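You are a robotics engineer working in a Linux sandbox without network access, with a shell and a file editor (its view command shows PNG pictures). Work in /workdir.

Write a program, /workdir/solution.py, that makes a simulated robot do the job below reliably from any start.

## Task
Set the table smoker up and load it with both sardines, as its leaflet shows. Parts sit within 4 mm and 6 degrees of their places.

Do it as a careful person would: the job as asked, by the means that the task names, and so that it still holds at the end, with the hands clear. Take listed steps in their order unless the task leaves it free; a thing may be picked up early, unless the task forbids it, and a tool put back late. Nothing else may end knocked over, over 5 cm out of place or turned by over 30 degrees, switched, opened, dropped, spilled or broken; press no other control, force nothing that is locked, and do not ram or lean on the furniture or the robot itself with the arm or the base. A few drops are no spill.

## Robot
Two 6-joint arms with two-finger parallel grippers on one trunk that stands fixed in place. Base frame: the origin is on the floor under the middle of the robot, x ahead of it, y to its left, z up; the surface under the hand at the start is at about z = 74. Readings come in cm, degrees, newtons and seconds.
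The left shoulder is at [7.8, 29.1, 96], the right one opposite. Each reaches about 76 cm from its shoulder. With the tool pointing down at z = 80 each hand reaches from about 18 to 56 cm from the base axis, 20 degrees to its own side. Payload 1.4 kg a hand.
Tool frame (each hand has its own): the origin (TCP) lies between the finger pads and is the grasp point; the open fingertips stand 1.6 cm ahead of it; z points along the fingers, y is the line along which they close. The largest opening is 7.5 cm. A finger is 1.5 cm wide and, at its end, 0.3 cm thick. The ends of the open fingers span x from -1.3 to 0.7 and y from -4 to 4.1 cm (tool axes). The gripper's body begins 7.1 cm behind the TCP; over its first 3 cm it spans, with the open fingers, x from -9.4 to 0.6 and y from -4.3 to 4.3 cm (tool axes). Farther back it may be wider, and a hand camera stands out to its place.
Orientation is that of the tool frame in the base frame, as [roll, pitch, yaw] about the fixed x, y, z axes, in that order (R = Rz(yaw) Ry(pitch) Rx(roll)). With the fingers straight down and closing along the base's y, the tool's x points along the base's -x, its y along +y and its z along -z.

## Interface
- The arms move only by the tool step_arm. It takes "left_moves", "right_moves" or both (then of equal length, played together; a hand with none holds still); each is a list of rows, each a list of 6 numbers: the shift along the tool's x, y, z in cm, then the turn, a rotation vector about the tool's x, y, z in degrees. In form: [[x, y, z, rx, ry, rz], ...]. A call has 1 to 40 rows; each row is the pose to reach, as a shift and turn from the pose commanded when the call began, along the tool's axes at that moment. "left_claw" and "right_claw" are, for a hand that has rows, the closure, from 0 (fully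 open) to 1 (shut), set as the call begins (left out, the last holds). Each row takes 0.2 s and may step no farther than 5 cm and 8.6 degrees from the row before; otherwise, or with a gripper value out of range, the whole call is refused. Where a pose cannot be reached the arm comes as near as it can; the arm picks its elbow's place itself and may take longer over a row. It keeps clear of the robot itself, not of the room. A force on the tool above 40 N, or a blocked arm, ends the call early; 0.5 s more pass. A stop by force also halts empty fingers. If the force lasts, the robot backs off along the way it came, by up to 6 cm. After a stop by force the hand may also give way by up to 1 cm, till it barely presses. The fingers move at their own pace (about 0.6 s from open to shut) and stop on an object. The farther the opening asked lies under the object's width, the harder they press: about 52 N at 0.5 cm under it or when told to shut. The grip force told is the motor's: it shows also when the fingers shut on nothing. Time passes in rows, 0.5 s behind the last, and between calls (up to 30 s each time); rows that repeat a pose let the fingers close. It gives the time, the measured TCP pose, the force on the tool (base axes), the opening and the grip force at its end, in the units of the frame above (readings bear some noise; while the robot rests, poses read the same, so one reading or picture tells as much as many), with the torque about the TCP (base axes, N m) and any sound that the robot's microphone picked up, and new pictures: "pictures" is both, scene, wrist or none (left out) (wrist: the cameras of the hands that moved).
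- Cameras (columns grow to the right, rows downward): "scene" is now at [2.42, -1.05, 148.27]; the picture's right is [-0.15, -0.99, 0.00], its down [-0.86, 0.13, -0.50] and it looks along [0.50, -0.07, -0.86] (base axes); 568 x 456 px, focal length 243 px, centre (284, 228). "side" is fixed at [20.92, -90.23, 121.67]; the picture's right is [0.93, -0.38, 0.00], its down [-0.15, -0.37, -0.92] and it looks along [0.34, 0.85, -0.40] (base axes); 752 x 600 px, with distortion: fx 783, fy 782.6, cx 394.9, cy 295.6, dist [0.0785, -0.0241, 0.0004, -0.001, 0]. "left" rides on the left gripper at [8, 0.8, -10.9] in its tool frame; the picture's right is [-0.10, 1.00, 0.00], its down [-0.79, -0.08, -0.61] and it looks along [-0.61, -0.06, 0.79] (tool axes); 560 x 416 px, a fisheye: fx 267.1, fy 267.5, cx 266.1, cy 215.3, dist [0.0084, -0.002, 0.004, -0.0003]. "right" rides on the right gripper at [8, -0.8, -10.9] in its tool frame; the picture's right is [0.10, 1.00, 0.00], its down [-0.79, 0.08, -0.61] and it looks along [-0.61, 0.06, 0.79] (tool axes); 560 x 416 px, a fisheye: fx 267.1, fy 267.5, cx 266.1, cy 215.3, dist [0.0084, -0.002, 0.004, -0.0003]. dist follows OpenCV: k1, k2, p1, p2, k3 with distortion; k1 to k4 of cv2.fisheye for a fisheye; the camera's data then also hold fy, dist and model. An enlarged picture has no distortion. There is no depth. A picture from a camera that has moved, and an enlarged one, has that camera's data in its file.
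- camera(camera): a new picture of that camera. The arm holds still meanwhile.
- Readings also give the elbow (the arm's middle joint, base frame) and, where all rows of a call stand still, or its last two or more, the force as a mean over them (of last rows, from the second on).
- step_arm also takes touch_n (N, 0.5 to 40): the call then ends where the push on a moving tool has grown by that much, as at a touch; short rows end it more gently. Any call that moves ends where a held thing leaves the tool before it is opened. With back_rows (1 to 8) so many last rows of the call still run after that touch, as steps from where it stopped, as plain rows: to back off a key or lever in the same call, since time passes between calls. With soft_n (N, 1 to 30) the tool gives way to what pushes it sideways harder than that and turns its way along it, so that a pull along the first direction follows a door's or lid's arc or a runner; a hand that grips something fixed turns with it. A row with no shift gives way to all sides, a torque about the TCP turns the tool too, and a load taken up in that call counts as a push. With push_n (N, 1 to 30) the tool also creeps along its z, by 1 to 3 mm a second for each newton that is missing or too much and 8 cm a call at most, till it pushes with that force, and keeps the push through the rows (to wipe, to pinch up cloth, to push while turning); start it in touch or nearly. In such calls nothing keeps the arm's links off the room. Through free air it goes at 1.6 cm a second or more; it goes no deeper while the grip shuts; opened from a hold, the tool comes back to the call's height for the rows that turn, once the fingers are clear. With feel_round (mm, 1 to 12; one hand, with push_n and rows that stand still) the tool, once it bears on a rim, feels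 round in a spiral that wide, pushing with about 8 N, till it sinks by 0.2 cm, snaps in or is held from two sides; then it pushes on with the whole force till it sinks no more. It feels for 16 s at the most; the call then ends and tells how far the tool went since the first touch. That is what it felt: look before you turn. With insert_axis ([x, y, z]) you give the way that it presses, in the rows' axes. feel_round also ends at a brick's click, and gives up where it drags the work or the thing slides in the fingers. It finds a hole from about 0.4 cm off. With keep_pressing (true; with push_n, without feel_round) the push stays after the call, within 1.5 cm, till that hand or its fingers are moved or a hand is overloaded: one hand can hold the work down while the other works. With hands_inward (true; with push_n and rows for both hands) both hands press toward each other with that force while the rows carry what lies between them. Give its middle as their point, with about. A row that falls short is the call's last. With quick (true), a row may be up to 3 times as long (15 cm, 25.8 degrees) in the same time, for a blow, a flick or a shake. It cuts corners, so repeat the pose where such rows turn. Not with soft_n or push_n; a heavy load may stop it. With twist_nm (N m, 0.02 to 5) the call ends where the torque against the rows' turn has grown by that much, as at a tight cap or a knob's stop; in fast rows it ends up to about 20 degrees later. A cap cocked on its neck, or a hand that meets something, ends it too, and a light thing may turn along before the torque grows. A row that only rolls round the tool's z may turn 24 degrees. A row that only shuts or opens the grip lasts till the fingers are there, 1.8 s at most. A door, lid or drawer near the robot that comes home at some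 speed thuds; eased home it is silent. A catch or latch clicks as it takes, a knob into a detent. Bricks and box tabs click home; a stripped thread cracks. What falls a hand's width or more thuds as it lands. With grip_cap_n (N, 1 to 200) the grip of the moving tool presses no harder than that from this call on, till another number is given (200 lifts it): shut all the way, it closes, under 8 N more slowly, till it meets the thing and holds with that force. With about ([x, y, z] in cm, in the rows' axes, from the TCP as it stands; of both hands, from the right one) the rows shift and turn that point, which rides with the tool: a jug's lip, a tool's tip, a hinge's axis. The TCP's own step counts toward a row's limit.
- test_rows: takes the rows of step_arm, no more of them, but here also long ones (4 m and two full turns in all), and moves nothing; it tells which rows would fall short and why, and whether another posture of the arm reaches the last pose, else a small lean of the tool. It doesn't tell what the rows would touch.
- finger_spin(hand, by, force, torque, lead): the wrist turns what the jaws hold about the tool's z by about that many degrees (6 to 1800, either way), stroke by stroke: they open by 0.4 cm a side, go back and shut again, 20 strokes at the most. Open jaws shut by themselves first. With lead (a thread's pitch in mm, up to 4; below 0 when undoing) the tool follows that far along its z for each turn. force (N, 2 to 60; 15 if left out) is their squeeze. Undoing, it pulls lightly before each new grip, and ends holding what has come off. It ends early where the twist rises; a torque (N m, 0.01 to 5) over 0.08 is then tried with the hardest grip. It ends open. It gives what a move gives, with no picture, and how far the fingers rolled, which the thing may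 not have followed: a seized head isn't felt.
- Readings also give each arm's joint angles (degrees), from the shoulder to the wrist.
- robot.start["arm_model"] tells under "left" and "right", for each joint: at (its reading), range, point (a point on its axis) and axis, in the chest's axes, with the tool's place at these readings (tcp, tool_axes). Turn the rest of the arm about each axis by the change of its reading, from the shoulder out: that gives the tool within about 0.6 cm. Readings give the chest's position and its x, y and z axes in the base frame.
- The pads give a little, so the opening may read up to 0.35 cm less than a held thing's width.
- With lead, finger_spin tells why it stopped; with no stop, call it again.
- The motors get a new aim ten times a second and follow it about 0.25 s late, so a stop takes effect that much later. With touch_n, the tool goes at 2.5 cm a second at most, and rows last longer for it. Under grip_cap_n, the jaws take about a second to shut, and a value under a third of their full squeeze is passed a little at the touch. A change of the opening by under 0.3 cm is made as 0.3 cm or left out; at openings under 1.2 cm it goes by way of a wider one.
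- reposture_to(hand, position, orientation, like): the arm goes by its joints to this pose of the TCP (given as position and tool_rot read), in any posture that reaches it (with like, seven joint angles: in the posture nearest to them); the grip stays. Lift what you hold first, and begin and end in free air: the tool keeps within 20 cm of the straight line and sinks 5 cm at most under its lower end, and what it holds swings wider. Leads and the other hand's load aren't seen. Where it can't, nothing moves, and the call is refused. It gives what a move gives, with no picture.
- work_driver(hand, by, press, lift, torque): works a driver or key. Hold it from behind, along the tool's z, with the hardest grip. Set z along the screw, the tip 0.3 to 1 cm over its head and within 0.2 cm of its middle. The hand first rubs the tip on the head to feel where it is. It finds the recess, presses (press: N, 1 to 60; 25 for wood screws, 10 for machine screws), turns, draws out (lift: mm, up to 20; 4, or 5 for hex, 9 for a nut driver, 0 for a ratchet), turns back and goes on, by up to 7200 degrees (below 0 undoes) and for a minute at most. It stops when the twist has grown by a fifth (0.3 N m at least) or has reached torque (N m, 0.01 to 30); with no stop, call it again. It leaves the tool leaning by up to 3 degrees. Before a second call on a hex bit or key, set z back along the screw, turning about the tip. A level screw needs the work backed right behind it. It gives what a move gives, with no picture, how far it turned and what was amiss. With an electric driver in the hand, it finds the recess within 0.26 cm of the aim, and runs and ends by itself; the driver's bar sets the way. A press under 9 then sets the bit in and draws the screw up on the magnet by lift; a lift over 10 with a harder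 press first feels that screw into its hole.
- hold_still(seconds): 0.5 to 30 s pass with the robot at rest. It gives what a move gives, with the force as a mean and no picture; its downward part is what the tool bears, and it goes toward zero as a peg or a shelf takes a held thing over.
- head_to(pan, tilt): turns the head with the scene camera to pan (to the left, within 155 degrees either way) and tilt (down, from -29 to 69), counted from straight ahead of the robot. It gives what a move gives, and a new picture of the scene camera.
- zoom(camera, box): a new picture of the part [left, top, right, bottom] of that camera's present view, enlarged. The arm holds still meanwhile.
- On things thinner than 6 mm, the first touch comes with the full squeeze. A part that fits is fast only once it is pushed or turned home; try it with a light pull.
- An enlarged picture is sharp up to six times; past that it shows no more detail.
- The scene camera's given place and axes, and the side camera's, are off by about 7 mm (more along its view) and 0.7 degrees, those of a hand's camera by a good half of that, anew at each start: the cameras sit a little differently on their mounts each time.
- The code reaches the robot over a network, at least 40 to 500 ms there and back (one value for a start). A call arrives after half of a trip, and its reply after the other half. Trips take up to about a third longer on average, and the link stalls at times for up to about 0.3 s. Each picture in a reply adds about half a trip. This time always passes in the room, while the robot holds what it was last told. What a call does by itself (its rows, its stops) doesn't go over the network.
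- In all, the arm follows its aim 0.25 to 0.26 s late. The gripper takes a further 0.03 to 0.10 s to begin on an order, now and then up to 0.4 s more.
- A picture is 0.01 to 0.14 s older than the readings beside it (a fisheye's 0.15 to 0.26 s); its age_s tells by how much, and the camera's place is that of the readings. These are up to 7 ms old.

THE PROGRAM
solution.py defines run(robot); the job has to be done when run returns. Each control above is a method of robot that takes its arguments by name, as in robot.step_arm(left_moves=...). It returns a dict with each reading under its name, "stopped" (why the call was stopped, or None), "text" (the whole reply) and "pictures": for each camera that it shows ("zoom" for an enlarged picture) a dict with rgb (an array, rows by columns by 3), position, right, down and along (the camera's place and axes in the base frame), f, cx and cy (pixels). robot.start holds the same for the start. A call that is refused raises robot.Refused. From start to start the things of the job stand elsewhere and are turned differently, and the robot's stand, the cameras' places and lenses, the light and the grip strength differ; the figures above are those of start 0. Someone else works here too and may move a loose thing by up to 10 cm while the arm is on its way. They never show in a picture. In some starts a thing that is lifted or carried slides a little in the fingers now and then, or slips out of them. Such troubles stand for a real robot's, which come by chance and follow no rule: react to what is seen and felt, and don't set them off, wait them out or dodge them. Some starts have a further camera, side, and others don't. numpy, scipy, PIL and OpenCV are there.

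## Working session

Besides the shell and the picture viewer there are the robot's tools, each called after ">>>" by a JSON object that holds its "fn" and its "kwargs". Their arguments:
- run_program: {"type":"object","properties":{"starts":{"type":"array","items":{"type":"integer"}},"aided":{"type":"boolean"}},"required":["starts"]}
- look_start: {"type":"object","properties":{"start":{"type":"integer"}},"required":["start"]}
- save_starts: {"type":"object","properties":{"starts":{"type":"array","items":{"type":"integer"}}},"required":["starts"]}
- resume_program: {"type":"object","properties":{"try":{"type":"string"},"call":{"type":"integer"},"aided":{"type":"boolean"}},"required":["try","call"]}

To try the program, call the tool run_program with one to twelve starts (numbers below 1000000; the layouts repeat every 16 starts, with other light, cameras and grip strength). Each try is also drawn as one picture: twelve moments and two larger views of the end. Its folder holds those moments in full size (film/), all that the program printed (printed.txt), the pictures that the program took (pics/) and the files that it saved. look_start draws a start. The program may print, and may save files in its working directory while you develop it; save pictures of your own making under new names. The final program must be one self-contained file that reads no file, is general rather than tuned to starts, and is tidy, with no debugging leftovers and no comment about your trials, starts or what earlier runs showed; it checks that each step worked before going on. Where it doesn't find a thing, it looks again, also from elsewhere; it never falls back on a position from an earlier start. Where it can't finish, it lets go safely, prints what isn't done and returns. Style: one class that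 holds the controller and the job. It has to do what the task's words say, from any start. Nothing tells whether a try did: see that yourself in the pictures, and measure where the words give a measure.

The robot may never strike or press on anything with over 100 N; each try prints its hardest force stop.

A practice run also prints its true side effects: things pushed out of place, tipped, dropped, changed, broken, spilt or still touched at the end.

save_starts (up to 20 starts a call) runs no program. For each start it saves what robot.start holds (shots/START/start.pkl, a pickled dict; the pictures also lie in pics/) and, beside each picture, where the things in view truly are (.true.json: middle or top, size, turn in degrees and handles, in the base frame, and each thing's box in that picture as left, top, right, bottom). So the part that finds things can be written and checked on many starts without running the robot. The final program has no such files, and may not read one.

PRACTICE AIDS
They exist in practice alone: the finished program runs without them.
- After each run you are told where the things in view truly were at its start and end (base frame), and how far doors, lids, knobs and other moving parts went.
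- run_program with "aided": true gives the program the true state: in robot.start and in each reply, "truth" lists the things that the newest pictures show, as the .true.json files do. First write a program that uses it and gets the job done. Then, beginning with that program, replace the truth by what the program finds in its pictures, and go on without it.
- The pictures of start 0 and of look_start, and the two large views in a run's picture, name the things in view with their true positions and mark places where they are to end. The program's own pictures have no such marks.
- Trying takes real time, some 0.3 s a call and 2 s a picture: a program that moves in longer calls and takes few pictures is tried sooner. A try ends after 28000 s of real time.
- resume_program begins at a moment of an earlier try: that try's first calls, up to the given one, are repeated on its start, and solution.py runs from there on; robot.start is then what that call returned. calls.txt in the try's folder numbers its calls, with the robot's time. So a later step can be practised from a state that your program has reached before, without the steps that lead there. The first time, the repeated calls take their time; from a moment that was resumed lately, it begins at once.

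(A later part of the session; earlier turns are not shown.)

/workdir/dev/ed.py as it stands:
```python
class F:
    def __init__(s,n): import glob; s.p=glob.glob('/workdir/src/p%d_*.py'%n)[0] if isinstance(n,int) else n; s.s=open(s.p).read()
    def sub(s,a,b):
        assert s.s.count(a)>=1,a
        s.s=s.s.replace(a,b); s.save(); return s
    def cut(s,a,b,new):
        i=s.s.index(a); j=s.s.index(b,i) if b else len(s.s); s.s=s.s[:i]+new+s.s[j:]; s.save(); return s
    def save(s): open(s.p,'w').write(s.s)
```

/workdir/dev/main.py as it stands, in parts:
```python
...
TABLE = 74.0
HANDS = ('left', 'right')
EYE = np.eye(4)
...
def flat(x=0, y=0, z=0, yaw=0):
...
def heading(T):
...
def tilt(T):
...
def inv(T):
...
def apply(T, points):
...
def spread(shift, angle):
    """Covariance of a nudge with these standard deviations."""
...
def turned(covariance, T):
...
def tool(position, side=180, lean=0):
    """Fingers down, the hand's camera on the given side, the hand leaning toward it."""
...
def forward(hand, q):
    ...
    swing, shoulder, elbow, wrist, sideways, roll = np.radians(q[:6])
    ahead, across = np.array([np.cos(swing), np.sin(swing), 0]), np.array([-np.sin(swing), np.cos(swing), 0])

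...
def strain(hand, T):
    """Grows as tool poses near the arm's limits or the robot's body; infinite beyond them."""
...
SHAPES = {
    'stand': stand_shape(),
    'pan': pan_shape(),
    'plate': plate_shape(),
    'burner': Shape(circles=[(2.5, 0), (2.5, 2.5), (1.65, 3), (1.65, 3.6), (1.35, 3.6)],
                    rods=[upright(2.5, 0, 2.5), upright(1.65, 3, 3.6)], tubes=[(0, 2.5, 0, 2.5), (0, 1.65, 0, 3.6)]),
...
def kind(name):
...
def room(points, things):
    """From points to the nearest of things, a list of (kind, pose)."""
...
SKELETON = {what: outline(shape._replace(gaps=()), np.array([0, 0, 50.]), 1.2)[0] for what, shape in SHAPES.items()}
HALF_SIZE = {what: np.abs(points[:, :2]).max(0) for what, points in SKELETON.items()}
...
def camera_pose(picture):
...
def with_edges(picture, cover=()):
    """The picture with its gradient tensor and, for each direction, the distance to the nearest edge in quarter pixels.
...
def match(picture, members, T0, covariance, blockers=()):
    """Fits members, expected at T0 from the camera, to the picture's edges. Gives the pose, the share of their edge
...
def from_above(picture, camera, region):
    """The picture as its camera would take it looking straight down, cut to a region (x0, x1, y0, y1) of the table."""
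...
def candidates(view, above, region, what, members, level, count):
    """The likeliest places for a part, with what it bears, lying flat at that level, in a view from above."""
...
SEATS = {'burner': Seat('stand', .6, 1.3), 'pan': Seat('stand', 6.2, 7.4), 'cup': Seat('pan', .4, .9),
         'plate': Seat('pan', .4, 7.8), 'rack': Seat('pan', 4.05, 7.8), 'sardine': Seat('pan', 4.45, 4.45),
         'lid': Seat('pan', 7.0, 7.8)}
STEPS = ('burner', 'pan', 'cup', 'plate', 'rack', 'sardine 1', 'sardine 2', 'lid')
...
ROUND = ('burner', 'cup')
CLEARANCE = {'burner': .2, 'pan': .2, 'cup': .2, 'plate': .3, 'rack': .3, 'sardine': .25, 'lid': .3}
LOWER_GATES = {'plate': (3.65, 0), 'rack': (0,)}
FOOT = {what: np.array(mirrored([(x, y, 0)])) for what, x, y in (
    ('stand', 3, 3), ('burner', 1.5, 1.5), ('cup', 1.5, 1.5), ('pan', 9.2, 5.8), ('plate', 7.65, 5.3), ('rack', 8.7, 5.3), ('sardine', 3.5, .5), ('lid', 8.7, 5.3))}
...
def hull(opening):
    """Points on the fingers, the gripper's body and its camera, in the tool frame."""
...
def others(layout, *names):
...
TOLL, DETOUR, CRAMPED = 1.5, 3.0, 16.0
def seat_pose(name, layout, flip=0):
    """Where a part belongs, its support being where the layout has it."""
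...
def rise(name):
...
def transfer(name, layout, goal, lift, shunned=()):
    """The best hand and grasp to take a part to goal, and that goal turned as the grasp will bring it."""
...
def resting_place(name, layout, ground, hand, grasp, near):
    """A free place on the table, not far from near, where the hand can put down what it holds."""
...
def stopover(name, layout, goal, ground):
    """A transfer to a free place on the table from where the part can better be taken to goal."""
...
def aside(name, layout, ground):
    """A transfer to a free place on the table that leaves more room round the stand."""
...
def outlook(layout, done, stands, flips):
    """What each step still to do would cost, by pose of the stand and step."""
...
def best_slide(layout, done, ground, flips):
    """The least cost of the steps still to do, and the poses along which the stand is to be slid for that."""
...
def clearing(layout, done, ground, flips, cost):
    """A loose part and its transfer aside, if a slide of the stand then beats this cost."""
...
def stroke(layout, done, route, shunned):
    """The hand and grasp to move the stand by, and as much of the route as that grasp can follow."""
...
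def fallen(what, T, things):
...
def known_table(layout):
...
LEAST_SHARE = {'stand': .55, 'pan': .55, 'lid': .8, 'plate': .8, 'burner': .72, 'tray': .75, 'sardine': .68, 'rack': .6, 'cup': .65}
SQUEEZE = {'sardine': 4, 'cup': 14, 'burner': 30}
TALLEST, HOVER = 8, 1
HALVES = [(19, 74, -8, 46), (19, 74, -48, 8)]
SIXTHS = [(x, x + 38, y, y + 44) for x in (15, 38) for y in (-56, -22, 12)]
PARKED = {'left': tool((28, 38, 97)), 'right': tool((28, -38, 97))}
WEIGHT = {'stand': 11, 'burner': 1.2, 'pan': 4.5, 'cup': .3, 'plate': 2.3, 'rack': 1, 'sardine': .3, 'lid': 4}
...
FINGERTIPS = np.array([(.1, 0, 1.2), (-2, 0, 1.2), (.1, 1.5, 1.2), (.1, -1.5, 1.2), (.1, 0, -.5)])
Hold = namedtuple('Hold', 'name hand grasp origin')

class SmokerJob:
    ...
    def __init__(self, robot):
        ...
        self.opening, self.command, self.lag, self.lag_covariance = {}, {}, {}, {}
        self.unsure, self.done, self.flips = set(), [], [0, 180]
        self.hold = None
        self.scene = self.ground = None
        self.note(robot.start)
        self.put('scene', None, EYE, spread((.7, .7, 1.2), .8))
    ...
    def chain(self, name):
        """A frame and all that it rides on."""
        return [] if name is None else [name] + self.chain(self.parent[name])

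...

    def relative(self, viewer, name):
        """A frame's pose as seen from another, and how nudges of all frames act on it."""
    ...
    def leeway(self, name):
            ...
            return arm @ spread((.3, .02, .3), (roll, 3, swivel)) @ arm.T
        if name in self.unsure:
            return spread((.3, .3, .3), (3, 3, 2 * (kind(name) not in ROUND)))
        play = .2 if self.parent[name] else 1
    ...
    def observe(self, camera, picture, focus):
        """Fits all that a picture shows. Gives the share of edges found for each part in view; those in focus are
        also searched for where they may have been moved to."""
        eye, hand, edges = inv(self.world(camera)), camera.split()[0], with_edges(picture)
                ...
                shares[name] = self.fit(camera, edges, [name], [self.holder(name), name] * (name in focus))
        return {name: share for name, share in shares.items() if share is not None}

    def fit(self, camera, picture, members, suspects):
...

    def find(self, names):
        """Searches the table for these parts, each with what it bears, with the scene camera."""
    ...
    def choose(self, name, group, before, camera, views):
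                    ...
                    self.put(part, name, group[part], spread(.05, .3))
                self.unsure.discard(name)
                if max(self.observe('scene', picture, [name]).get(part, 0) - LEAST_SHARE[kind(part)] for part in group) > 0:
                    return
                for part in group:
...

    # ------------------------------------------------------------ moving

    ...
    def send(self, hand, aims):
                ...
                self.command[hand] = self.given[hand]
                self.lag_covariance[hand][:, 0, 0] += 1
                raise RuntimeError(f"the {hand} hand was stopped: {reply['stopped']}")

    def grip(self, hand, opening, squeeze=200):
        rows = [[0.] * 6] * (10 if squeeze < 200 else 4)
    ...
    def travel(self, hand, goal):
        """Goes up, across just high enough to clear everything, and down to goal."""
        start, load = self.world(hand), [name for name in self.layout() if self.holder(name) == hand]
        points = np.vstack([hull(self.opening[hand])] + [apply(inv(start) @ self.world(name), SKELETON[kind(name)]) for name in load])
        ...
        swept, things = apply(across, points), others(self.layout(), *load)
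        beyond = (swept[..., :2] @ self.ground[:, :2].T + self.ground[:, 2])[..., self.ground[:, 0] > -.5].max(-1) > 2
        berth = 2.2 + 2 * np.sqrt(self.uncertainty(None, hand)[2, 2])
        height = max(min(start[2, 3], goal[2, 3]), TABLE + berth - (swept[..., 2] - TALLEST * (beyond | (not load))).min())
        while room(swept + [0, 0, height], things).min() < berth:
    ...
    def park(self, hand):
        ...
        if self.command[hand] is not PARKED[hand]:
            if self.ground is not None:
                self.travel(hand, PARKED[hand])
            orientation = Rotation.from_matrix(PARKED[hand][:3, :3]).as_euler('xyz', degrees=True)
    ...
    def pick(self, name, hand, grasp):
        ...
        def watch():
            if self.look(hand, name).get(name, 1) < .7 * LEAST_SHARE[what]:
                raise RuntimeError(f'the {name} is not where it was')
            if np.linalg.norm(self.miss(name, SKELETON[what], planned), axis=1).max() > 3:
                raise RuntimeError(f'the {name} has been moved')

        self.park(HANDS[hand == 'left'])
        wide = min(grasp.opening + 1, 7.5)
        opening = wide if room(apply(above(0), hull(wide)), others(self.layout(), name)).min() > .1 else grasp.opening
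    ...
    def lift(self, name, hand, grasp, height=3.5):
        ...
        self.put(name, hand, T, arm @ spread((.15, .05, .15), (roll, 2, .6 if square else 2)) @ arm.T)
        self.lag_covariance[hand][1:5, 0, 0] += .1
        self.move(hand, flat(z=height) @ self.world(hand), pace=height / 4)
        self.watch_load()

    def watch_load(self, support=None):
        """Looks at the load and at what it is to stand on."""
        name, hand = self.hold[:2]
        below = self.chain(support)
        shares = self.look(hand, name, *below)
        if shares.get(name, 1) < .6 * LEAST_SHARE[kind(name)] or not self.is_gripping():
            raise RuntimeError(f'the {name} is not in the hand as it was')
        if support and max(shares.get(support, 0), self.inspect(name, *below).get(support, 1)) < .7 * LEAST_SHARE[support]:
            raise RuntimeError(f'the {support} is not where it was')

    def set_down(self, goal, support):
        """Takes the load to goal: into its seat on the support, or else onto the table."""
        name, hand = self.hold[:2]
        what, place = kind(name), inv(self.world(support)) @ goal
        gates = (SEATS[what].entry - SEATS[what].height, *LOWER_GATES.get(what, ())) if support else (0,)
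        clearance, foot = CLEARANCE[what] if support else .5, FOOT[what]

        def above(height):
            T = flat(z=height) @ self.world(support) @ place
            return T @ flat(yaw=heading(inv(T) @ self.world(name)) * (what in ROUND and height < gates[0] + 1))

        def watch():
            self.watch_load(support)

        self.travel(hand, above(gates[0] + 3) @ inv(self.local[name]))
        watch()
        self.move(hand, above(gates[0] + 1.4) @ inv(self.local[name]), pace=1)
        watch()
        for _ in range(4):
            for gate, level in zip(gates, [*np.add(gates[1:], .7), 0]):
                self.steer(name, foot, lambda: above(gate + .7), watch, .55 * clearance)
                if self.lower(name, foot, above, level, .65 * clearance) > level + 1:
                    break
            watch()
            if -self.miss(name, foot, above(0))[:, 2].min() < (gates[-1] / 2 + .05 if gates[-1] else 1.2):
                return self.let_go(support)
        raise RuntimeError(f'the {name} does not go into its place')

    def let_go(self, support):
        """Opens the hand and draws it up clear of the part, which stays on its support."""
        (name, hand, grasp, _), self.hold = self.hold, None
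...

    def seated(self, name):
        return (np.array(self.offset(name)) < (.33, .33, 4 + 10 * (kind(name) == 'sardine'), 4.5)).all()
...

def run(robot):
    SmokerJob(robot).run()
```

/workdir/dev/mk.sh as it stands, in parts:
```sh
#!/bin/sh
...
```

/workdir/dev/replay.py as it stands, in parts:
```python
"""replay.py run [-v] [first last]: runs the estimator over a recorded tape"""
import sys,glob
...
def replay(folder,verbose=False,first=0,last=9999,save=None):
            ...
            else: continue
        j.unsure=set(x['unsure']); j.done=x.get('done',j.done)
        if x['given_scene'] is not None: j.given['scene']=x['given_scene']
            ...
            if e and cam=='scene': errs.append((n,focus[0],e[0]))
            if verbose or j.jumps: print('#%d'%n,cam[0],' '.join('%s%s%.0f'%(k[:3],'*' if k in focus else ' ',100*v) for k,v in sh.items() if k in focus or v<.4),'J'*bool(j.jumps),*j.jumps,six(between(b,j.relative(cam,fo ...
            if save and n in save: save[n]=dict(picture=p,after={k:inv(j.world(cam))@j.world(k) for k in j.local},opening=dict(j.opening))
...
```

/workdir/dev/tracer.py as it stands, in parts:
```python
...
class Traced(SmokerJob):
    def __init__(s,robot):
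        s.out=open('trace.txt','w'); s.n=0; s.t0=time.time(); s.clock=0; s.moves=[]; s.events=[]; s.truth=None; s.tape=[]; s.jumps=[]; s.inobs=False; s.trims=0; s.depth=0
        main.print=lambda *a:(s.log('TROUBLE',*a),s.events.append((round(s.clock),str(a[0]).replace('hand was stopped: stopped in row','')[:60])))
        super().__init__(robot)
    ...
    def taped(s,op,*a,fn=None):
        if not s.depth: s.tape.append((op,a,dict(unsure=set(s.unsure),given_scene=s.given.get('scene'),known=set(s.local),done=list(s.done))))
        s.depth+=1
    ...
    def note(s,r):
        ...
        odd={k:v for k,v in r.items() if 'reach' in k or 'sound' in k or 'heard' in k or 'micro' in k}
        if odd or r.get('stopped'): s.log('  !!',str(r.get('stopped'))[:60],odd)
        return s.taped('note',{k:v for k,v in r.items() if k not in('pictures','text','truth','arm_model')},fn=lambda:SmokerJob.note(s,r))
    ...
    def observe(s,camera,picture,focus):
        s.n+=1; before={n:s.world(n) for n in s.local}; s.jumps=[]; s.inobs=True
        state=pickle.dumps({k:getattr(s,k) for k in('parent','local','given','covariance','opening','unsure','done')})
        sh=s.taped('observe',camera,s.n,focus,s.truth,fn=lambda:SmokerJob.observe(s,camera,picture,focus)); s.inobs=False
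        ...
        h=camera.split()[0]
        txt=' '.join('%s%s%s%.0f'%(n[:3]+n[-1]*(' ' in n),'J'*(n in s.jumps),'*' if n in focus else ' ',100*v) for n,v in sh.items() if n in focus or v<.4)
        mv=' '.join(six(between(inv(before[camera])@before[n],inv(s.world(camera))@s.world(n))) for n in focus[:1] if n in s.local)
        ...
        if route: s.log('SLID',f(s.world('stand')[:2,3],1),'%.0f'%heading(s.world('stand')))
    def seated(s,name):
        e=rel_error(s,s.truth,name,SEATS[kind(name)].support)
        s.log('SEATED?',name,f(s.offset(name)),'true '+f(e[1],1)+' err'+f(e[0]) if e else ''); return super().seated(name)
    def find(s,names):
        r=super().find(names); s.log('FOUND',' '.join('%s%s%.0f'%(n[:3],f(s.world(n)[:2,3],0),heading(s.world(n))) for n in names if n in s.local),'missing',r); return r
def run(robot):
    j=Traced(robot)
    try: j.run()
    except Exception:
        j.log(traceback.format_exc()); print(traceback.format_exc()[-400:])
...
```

```bash
cd /workdir/dev; export OMP_NUM_THREADS=1; python - <<'E'
from ed import F
p=F(5)
p.sub("SQUEEZE = {'sardine': 4, 'cup': 14, 'burner': 30}","SQUEEZE = {'sardine': 4, 'cup': 14}")
p.sub("SIXTHS = [(x, x + 38, y, y + 44) for x in (15, 38) for y in (-56, -22, 12)]\n",
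      "LOOKOUTS = [(hand, tool((x, side * y, 97), 180, lean), (x - 14, x + 20, side * y - 24, side * y + 24))\n"
      "            for hand, side in zip(HANDS, (1, -1)) for x, y, lean in ((38, 20, 0), (50, 18, 20))]\n")
p.sub("Hold = namedtuple(","ROUNDS, MOST_TROUBLES = 50, 20\nHold = namedtuple(")
p.sub("        self.unsure, self.done, self.flips = set(), [], [0, 180]\n        self.hold = None\n        self.scene = self.ground = None\n",
"""        self.unsure, self.lost = set(), set(PARTS)
        self.done, self.flips, self.shunned, self.placings = [], [0, 180], [], dict.fromkeys(STEPS, 0)
        self.hold = self.scene = self.ground = None
""")
p.sub('''    def relative(self, viewer, name):''','''    def group(self, name):
        """The parts that ride on a frame, with the frame itself if it is a part."""
        return [part for part in self.layout() if name in self.chain(part)]

    def relative(self, viewer, name):''')
p.sub("        if name in self.unsure:\n            return spread((.3, .3, .3)","        if name in self.unsure or (kind(name) == 'sardine' and name not in self.done):\n            return spread((.3, .3, .3)")
p.sub('''Gives the share of edges found for each part in view; those in focus are
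        also searched for where they may have been moved to."""''','''Gives the share of edges found for each part in view. Those in focus are
        also searched for where they may have been moved to, and are noted as lost or as found."""''')
p.sub("        return {name: share for name, share in shares.items() if share is not None}\n",
"""        shares = {name: share / LEAST_SHARE[kind(name)] for name, share in shares.items() if share is not None}
        self.lost |= {name for name in focus if shares.get(name, 1) < .65}
        self.lost -= {name for name in focus if shares.get(name, 0) > 1}
        return shares
""").sub("Gives the share of edges found for each part in view. Those in focus are\n        also searched","Gives for each part in view how well it fits, 1 being enough. Those in focus\n        are also searched")
p.cut("    def find(self, names):","    # ------------------------------------------------------------ moving",'''    def overview(self, region):
        return self.enlarge([(x, y, TABLE) for x in region[:2] for y in region[2:]])

    def viewpoints(self):
        """A camera and its pictures of regions of the table: first from the head, then from the free hands."""
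        yield 'scene', [(self.overview(region), region) for region in HALVES]
        for hand, place, region in LOOKOUTS:
            if not self.group(hand):
                self.park(HANDS[hand == 'left'])
                self.travel(hand, place)
                picture = self.robot.camera(camera=hand)['pictures'][hand]
                self.observe(hand + ' camera', picture, [])
                yield hand + ' camera', [(picture, region)]

    def find(self):
        """Searches the table for the lost parts, each with what it bears."""
        for camera, pictures in self.viewpoints():
            eye = self.world(camera)
            views = [(with_edges(picture), *from_above(picture, eye, region), region) for picture, region in pictures]
            for name in PARTS:
                if name in self.lost and not self.holder(name):
                    self.choose(name, camera, eye, views)
            if all(map(self.holder, self.lost)):
                return
        raise RuntimeError('not found: ' + ', '.join(sorted(self.lost)))

    def choose(self, name, camera, eye, views):
        """Takes the best place for a part that these views offer, if a closer look bears it out."""
        what, found = kind(name), []
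        group = {part: self.relative(name, part)[0] for part in self.group(name)} or {name: EYE}
        before = self.parent.get(name), self.local.get(name)
        members = [(SHAPES[kind(part)], T) for part, T in group.items()]
        loose = spread((.5, .5, .05), (.3, .3, 3 * (what not in ROUND)))
        for picture, view, above, region in views:
            for T in candidates(view, above, region, what, members, TABLE, 6):
                fitted = match(picture, members, inv(eye) @ T, turned(loose + spread(.3, .3), inv(eye)))
                found.append((fitted.share, self.world(camera) @ fitted.pose, picture))
        for share, T, picture in sorted(found, key=lambda entry: -entry[0]):
            covered = {other for other, place in self.layout().items()
                       if not (self.holder(other) or other in self.lost or other in group)
                       and (np.abs(apply(inv(place), T[:3, 3])[:2]) < HALF_SIZE[kind(other)] + .5).all()}
            on_tray = what == 'sardine' and covered == {'tray'}
            if share < LEAST_SHARE[what] - .1 or (covered and not on_tray):
                continue
            eye, level = self.world(camera), TABLE + .4 * on_tray
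            T = flat(*(T[:2, 3] + (eye[:2, 3] - T[:2, 3]) * (level - T[2, 3]) / (eye[2, 3] - T[2, 3])), level, heading(T))
            if len(group) > 1 and abs(heading(inv(self.world(name)) @ T)) > 90:
                T = T @ flat(yaw=180)
            picture = self.close_up([(name, T)]) if camera == 'scene' else picture
            if what == 'sardine':
                edges, wide = with_edges(picture), turned(4 * loose, inv(eye))
                fits = [match(edges, members, inv(eye) @ T @ flat(yaw=flip), wide) for flip in (0, 180)]
                T = eye @ max(fits, key=lambda fit: fit.score).pose
            self.put(name, None, flat(*T[:2, 3], level, heading(T)), loose * 2 * np.diag([1, 1, .2, .1, .1, .5]))
            self.unsure.discard(name)
            if max(self.observe(camera, picture, [name]).get(part, 0) for part in group) > 1:
                self.lost -= set(group)
                return
            if before[1] is None:
                del self.local[name], self.parent[name]
            else:
                self.put(name, *before, loose)

''')
p.sub("return [] if name is None else [name] + self.chain(self.parent[name])","return [] if name is None else [name] + self.chain(self.parent.get(name))")
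p.sub("""                self.lag_covariance[hand][:, 0, 0] += 1
""","""                self.lag_covariance[hand][:, 0, 0] += 1
                if 'left the tool' in reply['stopped'] and self.group(hand):
                    self.drop()
""")
p.cut("        start, load = self.world(hand), [name","        across =","""        start, load = self.world(hand), self.group(hand)
        points = np.vstack([hull(self.opening[hand])] + [apply(inv(start) @ self.world(name), SKELETON[kind(name)]) for name in load])
""")
p.sub("        beyond = (swept[..., :2] @ self.ground[:, :2].T + self.ground[:, 2])[..., self.ground[:, 0] > -.5].max(-1) > 2\n",
"""        beyond = True
        if load and not self.lost - set(load):
            beyond = (swept[..., :2] @ self.ground[:, :2].T + self.ground[:, 2])[..., self.ground[:, 0] > -.5].max(-1) > 2
""").sub("TALLEST * (beyond | (not load))","TALLEST * beyond")
p.sub("            if self.ground is not None:\n                self.travel","            if self.scene is not None:\n                self.travel")
p.sub("""            if self.look(hand, name).get(name, 1) < .7 * LEAST_SHARE[what]:
                raise RuntimeError(f'the {name} is not where it was')
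            if np.linalg.norm(self.miss(name, SKELETON[what], planned), axis=1).max() > 3:
                raise RuntimeError(f'the {name} has been moved')

        self.park(HANDS[hand == 'left'])
""","""            self.look(hand, name)
            if name in self.lost or np.linalg.norm(self.miss(name, SKELETON[what], planned), axis=1).max() > 3:
                raise RuntimeError(f'the {name} is not where it was')

""")
p.sub("        self.lag_covariance[hand][1:5, 0, 0] += .1\n        self.move(hand, flat(z=height)","        self.unsure.discard(name)\n        self.lag_covariance[hand][1:5, 0, 0] += .1\n        self.move(hand, flat(z=height)")
p.cut("    def watch_load(self","def run(robot)",'''    def watch_load(self, support=None):
        """Looks at the load and at what it is to stand on."""
        name, hand = self.hold[:2]
        self.look(hand, name, *self.chain(support))
        if name in self.lost or not self.is_gripping():
            raise RuntimeError(f'the {name} is not in the hand as it was')
        if support:
            self.inspect(name, *self.chain(support))
            self.lost.discard(name)
        if support in self.lost:
            raise RuntimeError(f'the {support} is not where it was')

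    def seat(self, place, from_afar):
        """Takes the load to its place in its support, lining it up above each narrow passage on the way."""
        name, hand = self.hold[:2]
        what = kind(name)
        (support, height, entry), clearance, foot = SEATS[what], CLEARANCE[what], FOOT[what]
        gates = (entry - height, *LOWER_GATES.get(what, ()))
        bottom, deep_enough = (0, gates[-1] / 2 + .05) if gates[-1] else (.12, 1.2)

        def above(height):
            T = flat(z=height) @ self.world(support) @ place
            return T @ flat(yaw=heading(inv(T) @ self.world(name)) * (what in ROUND and height < gates[0] + 1))

        def watch():
            self.watch_load(support)

        def top():
            return -self.miss(name, foot, above(0))[:, 2].min()

        if from_afar:
            self.travel(hand, above(gates[0] + 3) @ inv(self.local[name]))
            watch()
            self.move(hand, above(gates[0] + 1.4) @ inv(self.local[name]), pace=1)
        watch()
        for allowed in (.18, .2, .24, .3):
            ahead = [gate for gate in gates if gate < top() + .5] or gates[-1:]
            for gate, level in zip(ahead, [*np.add(ahead[1:], .7), bottom]):
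                self.steer(name, foot, lambda: above(gate + .7), watch, .55 * clearance)
                if self.lower(name, foot, above, level, .65 * clearance) > level + 1:
                    break
            watch()
            if top() < deep_enough and self.is_near(name, np.zeros((1, 3)), above(0), allowed):
                break
        self.placings[name] += 1
        self.let_go(support)

    def put_down(self, goal):
        """Stands the load on the table."""
        name, hand = self.hold[:2]
        self.travel(hand, flat(z=4) @ goal @ inv(self.local[name]))
        for height in (2, 1):
            self.look(hand, name)
            self.inspect(name)
            self.move(hand, flat(z=height) @ goal @ inv(self.local[name]), pace=1)
        self.lower(name, FOOT[kind(name)], lambda height: flat(z=height) @ goal, -.1, .4)
        self.let_go()

    def release(self):
        """Lowers the load, if there still is one, till it stands on something, and lets go."""
        hand, start = self.hold.hand, self.world(self.hold.hand)
        if self.group(hand) and self.is_gripping():
            self.lower(hand, FINGERTIPS, lambda height: flat(z=height - 8) @ start, 0, 1)
        elif self.group(hand):
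            self.drop()
        self.let_go()

    def drop(self):
        """Takes the load to have slipped out and fallen."""
        name = self.hold.name
        T = fallen(kind(name), self.world(name), others(self.layout(), *self.group(name)))
        self.put(name, None, T, spread((1, 1, .4), 4))
        self.unsure.add(name)
        self.lost.add(name)

    def let_go(self, support=None):
        """Opens the hand, draws it up clear of the part and looks how that lies."""
        (name, hand, grasp, _), self.hold = self.hold, None
        if self.parent[name] == hand:
            self.put(name, support, self.relative(support, name)[0], self.uncertainty(support, name) + spread(.12, 1.2))
        self.unsure.add(name)
        self.grip(hand, min(max(grasp.opening, self.opening[hand] + .6), 7.5))
        self.lag_covariance[hand][1:5, 0, 0] += .1
        self.move(hand, flat(z=2.5) @ self.world(hand), flat(z=5.5) @ self.world(hand), pace=1.2)
        self.look(hand, name)

    def can_carry_off(self):
        """Whether the load is held and nothing is in its way upward."""
        name, hand = self.hold[:2]
        swept = apply(self.world(name), SKELETON[kind(name)]) + np.arange(1, 9, .25)[:, None, None] * [0, 0, 1]
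        free = room(swept, others(self.layout(), *self.group(name))).min() > .15
        return free and name != 'stand' and self.parent[name] == hand and self.is_gripping()

    # ------------------------------------------------------------ the steps

    def arrange(self):
        """One move toward a stand that the arms reach well: a slide, held by its ring just off the table, or else a
        neighbour put aside. Tells whether there was one to make."""
        layout = self.layout()
        cost, route = best_slide(layout, self.done, self.ground, self.flips)
        neighbour = cost > CRAMPED and clearing(layout, self.done, self.ground, self.flips, cost)
        if neighbour:
            self.shift(*neighbour)
            return True
        hand, grasp, route = stroke(layout, self.done, route, self.shunned)
        if route:
            self.lift('stand', hand, grasp, HOVER)
            for goal in route:
                self.move(hand, flat(z=HOVER) @ goal @ grasp.pose, pace=.8)
                self.watch_load()
            self.lower(hand, FINGERTIPS, lambda height: flat(z=height) @ route[-1] @ grasp.pose, -.2, 1)
            self.let_go()
        return bool(route)

    def shift(self, name, plan):
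        self.lift(name, plan.hand, plan.grasp)
        self.put_down(plan.goal)

    def step(self, name):
        """Takes a part to its seat, or makes a move that has to come before that."""
        layout, what = self.layout(), kind(name)
        support, loose = SEATS[what].support, self.parent[name] is None
        if name == 'sardine 1' and loose and 'sardine 2' not in self.done:
            self.flips = list(outlook(layout, self.done, layout['stand'][None], [0, 180])[1])
        goal = seat_pose(name, layout, self.flips[0] * (what == 'sardine'))
        plan = transfer(name, layout, goal, rise(name), self.shunned)
        sideways, _, _, angle = self.offset(name)
        from_afar = sideways > 1.6 or angle > 15
        if from_afar and loose and (name == 'pan' or name == 'burner' and plan.cost > 2) and self.arrange():
            return
        if from_afar and plan.cost > DETOUR + 1:
            first = stopover(name, layout, goal, self.ground)
            if first.cost + TOLL < plan.cost:
                return self.shift(name, first)
        if not from_afar and plan.cost == np.inf:
            plan = transfer(name, {**layout, name: self.nearest_seat(name)}, goal, 0, self.shunned)
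        if plan.cost == np.inf:
            raise RuntimeError(f'no hand reaches the {name} and its seat')
        self.lift(name, plan.hand, plan.grasp, 3.5 if from_afar else .5)
        self.seat(inv(layout[support]) @ plan.goal, from_afar)

    def nearest_seat(self, name):
        seats = [seat_pose(name, self.layout(), flip) for flip in (self.flips if kind(name) == 'sardine' else (0, 180))]
        return min(seats, key=lambda T: abs(heading(inv(T) @ self.world(name))))

    def offset(self, name):
        """How far a part is from its seat: sideways, in height, in tilt and in heading."""
        T = inv(self.nearest_seat(name)) @ self.world(name)
        return np.linalg.norm(T[:2, 3]), abs(T[2, 3]), tilt(T), abs(heading(T)) * (kind(name) not in ROUND)

    def seated(self, name):
        sideways = .45 if name in self.done else min(.26 + .04 * self.placings[name], .39)
        return (np.array(self.offset(name)) < (sideways, .38, 4 + 10 * (kind(name) == 'sardine'), 4.5)).all()

    def locate(self):
        """Checks where the parts are that nothing covers, and searches for those that are not there."""
        if self.scene is None:
            self.scene = self.note(self.robot.head_to(pan=0, tilt=56))['pictures']['scene']
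            self.given['scene'] = camera_pose(self.scene)
        else:
            fits = [self.observe('scene', self.overview(region), []) for region in HALVES]
            for name in self.layout():
                if self.is_exposed(name) and max(shares.get(name, 0) for shares in fits) < 1:
                    self.lost |= {name for shares in fits if name in shares}
                if self.is_exposed(name) and name in self.lost | self.unsure:
                    self.inspect(*self.chain(name))
            self.lost = set(filter(self.is_exposed, self.lost))
        if self.lost:
            self.find()

    def is_exposed(self, name):
        covered = name in self.done and name != 'pan' and kind(name) != kind(max(self.done, key=STEPS.index))
        return not covered and not self.holder(name)

    def take_stock(self):
        """Frees the hands and takes them out of the way, looks where everything is, and judges what is done."""
        if self.hold and not self.can_carry_off():
            self.release()
        for hand in HANDS:
            self.park(hand)
        self.locate()
        if self.hold:
            name, hand, grasp, origin = self.hold
            self.put_down(resting_place(name, self.layout(), self.ground, hand, grasp._replace(pose=inv(self.local[name])), origin))
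            return self.take_stock()
        for hand in HANDS:
            self.park(hand)
        if self.ground is None:
            self.ground = known_table(self.layout())
        self.done = [name for name in self.done if not self.is_exposed(name) or self.seated(name)]
        for name in self.to_do()[:1]:
            if self.seated(name):
                support, level, _ = SEATS[kind(name)]
                if self.parent[name] != support:
                    self.put(name, support, self.relative(support, name)[0], self.uncertainty(support, name))
                self.done.append(name)
                self.settle(name, level)
        for name in self.unsure & {name for name in PARTS if self.parent[name] is None}:
            self.settle(name, TABLE)

    def settle(self, name, level):
        """Takes a part that was let go as lying flat at this level, if it looks so."""
        if tilt(self.local[name]) < 4 and abs(self.local[name][2, 3] - level) < .38:
            self.lay_flat(name, level)
            self.unsure.discard(name)

    def to_do(self):
        return [name for name in STEPS if name not in self.done]

    def give_up(self):
        """Puts down what is held where it came from, takes the hands away and tells what is not done."""
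        actions = [lambda: self.hold and self.can_carry_off() and self.put_down(self.hold.origin), lambda: self.hold and self.release()]
        for action in actions + [lambda hand=hand: self.park(hand) for hand in HANDS]:
            try:
                action()
            except (RuntimeError, self.robot.Refused) as trouble:
                print(trouble)
        print('Not done:', ', '.join(self.to_do()) or 'the last check')

    def run(self):
        troubles = 0
        for _ in range(ROUNDS):
            try:
                self.take_stock()
                if not self.to_do():
                    return print('The smoker is set up and loaded.')
                self.step(self.to_do()[0])
            except (RuntimeError, self.robot.Refused) as trouble:
                print(trouble)
                self.shunned += [(hand, self.world(hand)) for hand in HANDS]
                troubles += 1
                if troubles == MOST_TROUBLES:
                    break
        self.give_up()


''')
t=F('tracer.py')
t.sub("dict(unsure=set(s.unsure),","dict(unsure=set(s.unsure),lost=set(s.lost),")
t.sub("'unsure','done')})","'unsure','done','lost')})")
t.sub("100*v) for n,v in sh.items() if n in focus or v<.4)","100*v*LEAST_SHARE[kind(n)]) for n,v in sh.items() if n in focus or v<.6)")
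t.cut("    def set_down(s","    def seated(s",'''    def seat(s,place,far):
        goal=s.world(SEATS[kind(s.hold.name)].support)@place
        s.log('SEAT',s.hold.name,'far' if far else 'NEAR',f(goal[:3,3],1),'strain %.1f'%strain(s.hold.hand,goal@inv(s.local[s.hold.name])))
        if not far: s.events.append((round(s.clock),'reseat '+s.hold.name))
        return super().seat(place,far)
    def put_down(s,goal):
        s.log('PUT',s.hold.name,f(goal[:3,3],1),'%.0f'%heading(goal)); s.events.append((round(s.clock),'put '+s.hold.name))
        return super().put_down(goal)
    def drop(s):
        z=s.world(s.hold.name)[2,3]; super().drop(); s.log('DROP',s.hold.name,'from %.1f'%z,f(s.world(s.hold.name)[:3,3],1))
    def arrange(s):
        a=s.world('stand'); r=super().arrange()
        if r: s.log('ARRANGED',f(a[:2,3],1),'%.0f'%heading(a),'->',f(s.world('stand')[:2,3],1),'%.0f'%heading(s.world('stand')))
        return r
    def take_stock(s):
        super().take_stock()
        bad=[]
        for n in PARTS:
            t=true_of(s,s.truth,n)
            if t and np.linalg.norm((centre(s,n)-t['centre'])[:2])>2.5: bad.append(n)
        if bad: s.log('WRONG',bad)
''')
t.cut("    def seated(s","def run(robot)",'''    def seated(s,name):
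        r=super().seated(name); e=rel_error(s,s.truth,name,SEATS[kind(name)].support)
        if (name in s.done)!=r or (not r and s.offset(name)[0]<3): s.log('SEATED' if r else 'UNSEATED',name,f(s.offset(name)),'true '+f(e[1],1)+' err'+f(e[0]) if e else '')
        return r
    def find(s):
        names=[n for n in PARTS if n in s.lost]
        try: super().find()
        finally: s.log('FOUND',' '.join('%s%s%.0f'%(n[:3],f(s.world(n)[:2,3],0),heading(s.world(n))) for n in names if n not in s.lost),'missing',s.lost or '')
''')
t.sub("s.log('TROUBLE',*a),s.events.append((round(s.clock),str(a[0]).replace('hand was stopped: stopped in row','')[:60])))","s.log('TROUBLE',' '.join(map(str,a))[:90]),s.events.append((round(s.clock),' '.join(map(str,a)).replace('hand was stopped: stopped in row','').replace('the ','')[:46])))")
t.sub("        if odd or r.get('stopped'): s.log('  !!',str(r.get('stopped'))[:60],odd)","        if odd: s.log('  !!',odd)")
F('replay.py').sub("j.unsure=set(x['unsure']);","j.unsure=set(x['unsure']); j.lost=set(x.get('lost',()));").sub("100*v) for k,v in sh.items() if k in focus or v<.4)","100*v*LEAST_SHARE[kind(k)]) for k,v in sh.items() if k in focus or v<.6)")
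E
sh mk.sh; python -c "import tracer"; python -m pyflakes main.py 2>&1 | head; sed -n '/def lift/,/def watch_load/p' main.py
```

```text
python3.13: No module named pyflakes
    def lift(self, name, hand, grasp, height=3.5):
        """Picks a part and takes it up; between the pads it is squared up."""
        self.pick(name, hand, grasp)
        step, square = between(EYE, inv(grasp.pose) @ self.relative(name, hand)[0]), grasp.width < 1
        T = inv(grasp.pose @ nudge(EYE, step * [1, 0, 1, kind(name) == 'sardine', 1, not square]))
        arm, roll = lever(T[:3, 3]), 2 if kind(name) in ('pan', 'sardine') else .7
        self.put(name, hand, T, arm @ spread((.15, .05, .15), (roll, 2, .6 if square else 2)) @ arm.T)
        self.unsure.discard(name)
        self.lag_covariance[hand][1:5, 0, 0] += .1
        self.move(hand, flat(z=height) @ self.world(hand), pace=height / 4)
        self.watch_load()

    def watch_load(self, support=None):
```

```bash
cd /workdir/dev; export OMP_NUM_THREADS=1; python - <<'E'
from ed import F
p=F(5)
p.sub("loose * 2 * np.diag([1, 1, .2, .1, .1, .5]))","spread((.7, .7, .03), (.1, .1, 3 * (what not in ROUND))))")
p.cut("            covered = {other for","            on_tray","            covered = self.underneath(T, *group)\n")
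p.sub("    def choose(self, name,",'''    def underneath(self, T, *ignored):
        """The parts that are known to stand where T is."""
        return {name for name, place in self.layout().items() if not (self.holder(name) or name in self.lost or name in ignored)
                and (np.abs(apply(inv(place), T[:3, 3])[:2]) < HALF_SIZE[kind(name)] + .5).all()}

    def choose(self, name,''').sub("TABLE + .4 * on_tray","TABLE + TRAY_FLOOR * on_tray").sub("TALLEST, HOVER = 8, 1","TALLEST, HOVER, TRAY_FLOOR = 8, 1, .4")
p.sub("            self.settle(name, TABLE)\n","            self.settle(name, TABLE + TRAY_FLOOR * ('tray' in self.underneath(self.world(name))))\n")
p.cut("            for name in self.layout():\n                if self.is_exposed(name) and max","            self.lost = set(",'''            for name in filter(self.is_exposed, self.layout()):
                if name in self.lost | self.unsure or max(shares.get(name, 0) for shares in fits) < 1:
                    fit = self.inspect(*self.chain(name)).get(name)
                    if fit is not None:
                        (self.lost.add if fit < (.7 if self.parent[name] else 1) else self.lost.discard)(name)
''')
p.sub("""            return self.take_stock()
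        for hand in HANDS:
            self.park(hand)
""","""            return self.take_stock()
""").sub("""        if self.lost:
            self.find()
""","""        if self.lost:
            self.find()
            for hand in HANDS:
                self.park(hand)
""")
p.cut("        beyond = True\n","        berth = 2.2",'''        strays = [apply(self.world(part), SKELETON[kind(part)])[:, 2].max() - TABLE for name in self.lost - set(load) for part in self.group(name)]
        unknown = max(strays + [TALLEST])
        if load and not strays:
            unknown *= (swept[..., :2] @ self.ground[:, :2].T + self.ground[:, 2])[..., self.ground[:, 0] > -.5].max(-1) > 2
''').sub("TALLEST * beyond","unknown")
E
sh mk.sh; python -c "import tracer"; sed -n '/def travel/,/def park/p' main.py; cat ../solution.py
```

```text
    def travel(self, hand, goal):
        """Goes up, across just high enough to clear everything, and down to goal."""
        start, load = self.world(hand), self.group(hand)
        points = np.vstack([hull(self.opening[hand])] + [apply(inv(start) @ self.world(name), SKELETON[kind(name)]) for name in load])
        across = np.array(eased(flat(z=-start[2, 3]) @ start, flat(z=-goal[2, 3]) @ goal, 2))
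        swept, things = apply(across, points), others(self.layout(), *load)
        strays = [apply(self.world(part), SKELETON[kind(part)])[:, 2].max() - TABLE for name in self.lost - set(load) for part in self.group(name)]
        unknown = max(strays + [TALLEST])
        if load and not strays:
            unknown *= (swept[..., :2] @ self.ground[:, :2].T + self.ground[:, 2])[..., self.ground[:, 0] > -.5].max(-1) > 2
        berth = 2.2 + 2 * np.sqrt(self.uncertainty(None, hand)[2, 2])
        height = max(min(start[2, 3], goal[2, 3]), TABLE + berth - (swept[..., 2] - unknown).min())
        while room(swept + [0, 0, height], things).min() < berth:
            height += .5
        self.move(hand, *(flat(z=max(0, height - T[2, 3])) @ T for T in (start, goal)), goal, pace=2.0 if load else 3.0)

    def park(self, hand):
import sys; sys.path.insert(0,'/workdir/dev')
from tracer import run
```

>>> {"fn": "run_program", "kwargs": {"starts": [2,11], "aided": true}}

```text
start 2: the program ran to its end; ended at 1727 s after 884 calls; force stops 0; side effects: none; picture: runs/012_start2/film.png
truly, at the start (base frame, cm): smoker stand middle [50.1, -5.3, 77.7], turned 116.0 degrees; spirit burner middle [35.4, -12.3, 75.8], turned -86.0 degrees; smoke pan middle [45.0, 23.3, 77.9], turned -99.0 degrees; wood chip cup middle [27.3, -11.8, 75.0], turned -71.0 degrees; drip plate middle [52.0, -28.1, 75.7], turned -163.0 degrees; wire rack middle [31.6, -31.2, 75.5], turned -115.0 degrees; sardine middle [26.3, 1.8, 75.2], turned -90.0 degrees; sardine middle [31.9, 1.8, 75.2], turned -90.0 degrees; smoker lid middle [28.2, 21.9, 75.9], turned -84.0 degrees; sardine tray middle [29.1, 1.8, 74.4], turned -90.0 degrees; wall clamp middle [32.4, -48.3, 76.5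], turned 0.0 degrees; end wall middle [37.2, -49.0, 78.5], turned -90.0 degrees; long wall middle [42.0, -53.5, 78.5], turned -90.0 degrees
truly, at the end (base frame, cm): smoker stand middle [43.1, -5.5, 77.7], turned 86.0 degrees; spirit burner middle [43.2, -5.5, 76.4], turned -42.0 degrees; smoke pan middle [43.2, -5.5, 84.1], turned 86.0 degrees; wood chip cup middle [43.2, -5.5, 81.6], turned -150.0 degrees; drip plate middle [43.3, -5.5, 82.3], turned -94.0 degrees; wire rack middle [43.4, -5.7, 85.7], turned -94.0 degrees; sardine middle [46.2, -5.6, 85.4], turned -94.0 degrees; sardine middle [40.8, -5.5, 85.4], turned -93.0 degrees; smoker lid middle [48.0, -5.9, 89.8], turned -94.0 degrees; wall clamp middle [32.4, -48.3, 76.5], turned 0.0 degrees; end wall middle [37.2, -49.0, 78.5], turned -90.0 degrees; long wall middle [42.0, -53.5, 78.5], turned -90.0 degrees; end wall middle [37.2, -58.0, 78.5], turned -90.0 degrees; wall clamp middle [32.4, -58.7, 76.5], turned 0.0 degrees; draining rack middle [39.6, -53.5, 75.0], turned -90.0 degrees; long wall middle [46.8, -53.5, 78.5], turned -90.0 degrees
done 7 looks 399 real 3282 [(961, 'not found: lid'), (1004, 'not found: lid'), (1041, 'not found: lid'), (1078, 'not found: lid'), (1115, 'not found: lid'), (1151, 'not found: lid'), (1188, 'not found: lid'), (1225, 'not found: lid'), (1262, 'not found: lid'), (1299, 'not found: lid'), (1338, 'not found: lid'), (1381, 'not found: lid'), (1425, 'not found: lid'), (1468, 'not found: lid'), (1507, 'not found: lid'), (1550, 'not found: lid'), (1592, 'not found: lid'), (1634, 'not found: lid'), (1677, 'not found: lid'), (1720, 'not found: lid'), (1727, 'Not done: lid')]

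start 11: the program ran to its end; ended at 299 s after 118 calls; force stops 0; side effects: smoker stand is still touched; picture: runs/012_start11/film.png
truly, at the start (base frame, cm): smoker stand middle [62.3, -0.5, 77.7], turned -87.0 degrees; spirit burner middle [46.4, -11.7, 75.8], turned -91.0 degrees; smoke pan middle [54.7, 23.9, 77.9], turned -93.0 degrees; wood chip cup middle [37.2, -12.9, 75.0], turned -75.0 degrees; drip plate middle [61.6, -24.4, 75.7], turned -89.0 degrees; wire rack middle [39.7, -28.8, 75.5], turned -82.0 degrees; sardine middle [42.1, 1.9, 75.2], turned -84.0 degrees; sardine middle [47.6, 2.4, 75.2], turned -84.0 degrees; smoker lid middle [38.5, 22.5, 75.9], turned -83.0 degrees; sardine tray middle [44.8, 2.2, 74.4], turned -84.0 degrees; wall clamp middle [42.4, -48.3, 76.5], turned 0.0 degrees; end wall middle [47.2, -49.0, 78.5], turned -90.0 degrees
truly, at the end (base frame, cm): smoker stand middle [58.9, -2.2, 77.7], turned -87.0 degrees; spirit burner middle [58.8, -2.2, 76.4], turned -28.0 degrees; smoke pan middle [54.7, 23.9, 77.9], turned -93.0 degrees; wood chip cup middle [37.2, -12.9, 75.0], turned -75.0 degrees; drip plate middle [55.5, -27.8, 75.7], turned 0.0 degrees; wire rack middle [39.7, -28.8, 75.5], turned -82.0 degrees; sardine middle [42.1, 1.9, 75.2], turned -84.0 degrees; sardine middle [47.6, 2.4, 75.2], turned -84.0 degrees; smoker lid middle [38.5, 22.5, 75.9], turned -83.0 degrees; sardine tray middle [44.8, 2.2, 74.4], turned -84.0 degrees; table smoker leaflet middle [83.7, 1.4, 87.3], turned -88.0 degrees
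done 1 looks 46 real 518 [(174, 'put plate'), (250, 'right  13 (right hand): arm was blocked; comma'), (252, 'right  5 (right hand): arm was blocked; comman'), (255, 'right  5 (right hand): arm was blocked; comman'), (257, 'right  5 (right hand): arm was blocked; comman'), (259, 'right  5 (right hand): arm was blocked; comman'), (262, 'right  5 (right hand): arm was blocked; comman'), (264, 'right  5 (right hand): arm was blocked; comman'), (266, 'right  5 (right hand): arm was blocked; comman'), (268, 'right  5 (right hand): arm was blocked; comman'), (271, 'right  5 (right hand): arm was blocked; comman'), (273, 'right  5 (right hand): arm was blocked; comman'), (275, 'right  5 (right hand): arm was blocked; comman'), (278, 'right  5 (right hand): arm was blocked; comman'), (280, 'right  5 (right hand): arm was blocked; comman'), (282, 'right  5 (right hand): arm was blocked; comman'), (284, 'right  5 (right hand): arm was blocked; comman'), (287, 'right  5 (right hand): arm was blocked; comman'), (289, 'right  5 (right hand): arm was blocked; comman'), (291, 'right  5 (right hand): arm was blocked; comman'), (294, 'right  5 (right hand): arm was blocked; comman'), (296, 'right  5 (right hand): arm was blocked (hand o'), (299, 'right  11 (right hand): arm was blocked; comma'), (299, 'Not done: pan, cup, plate, rack, sardine 1, sa')]
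```

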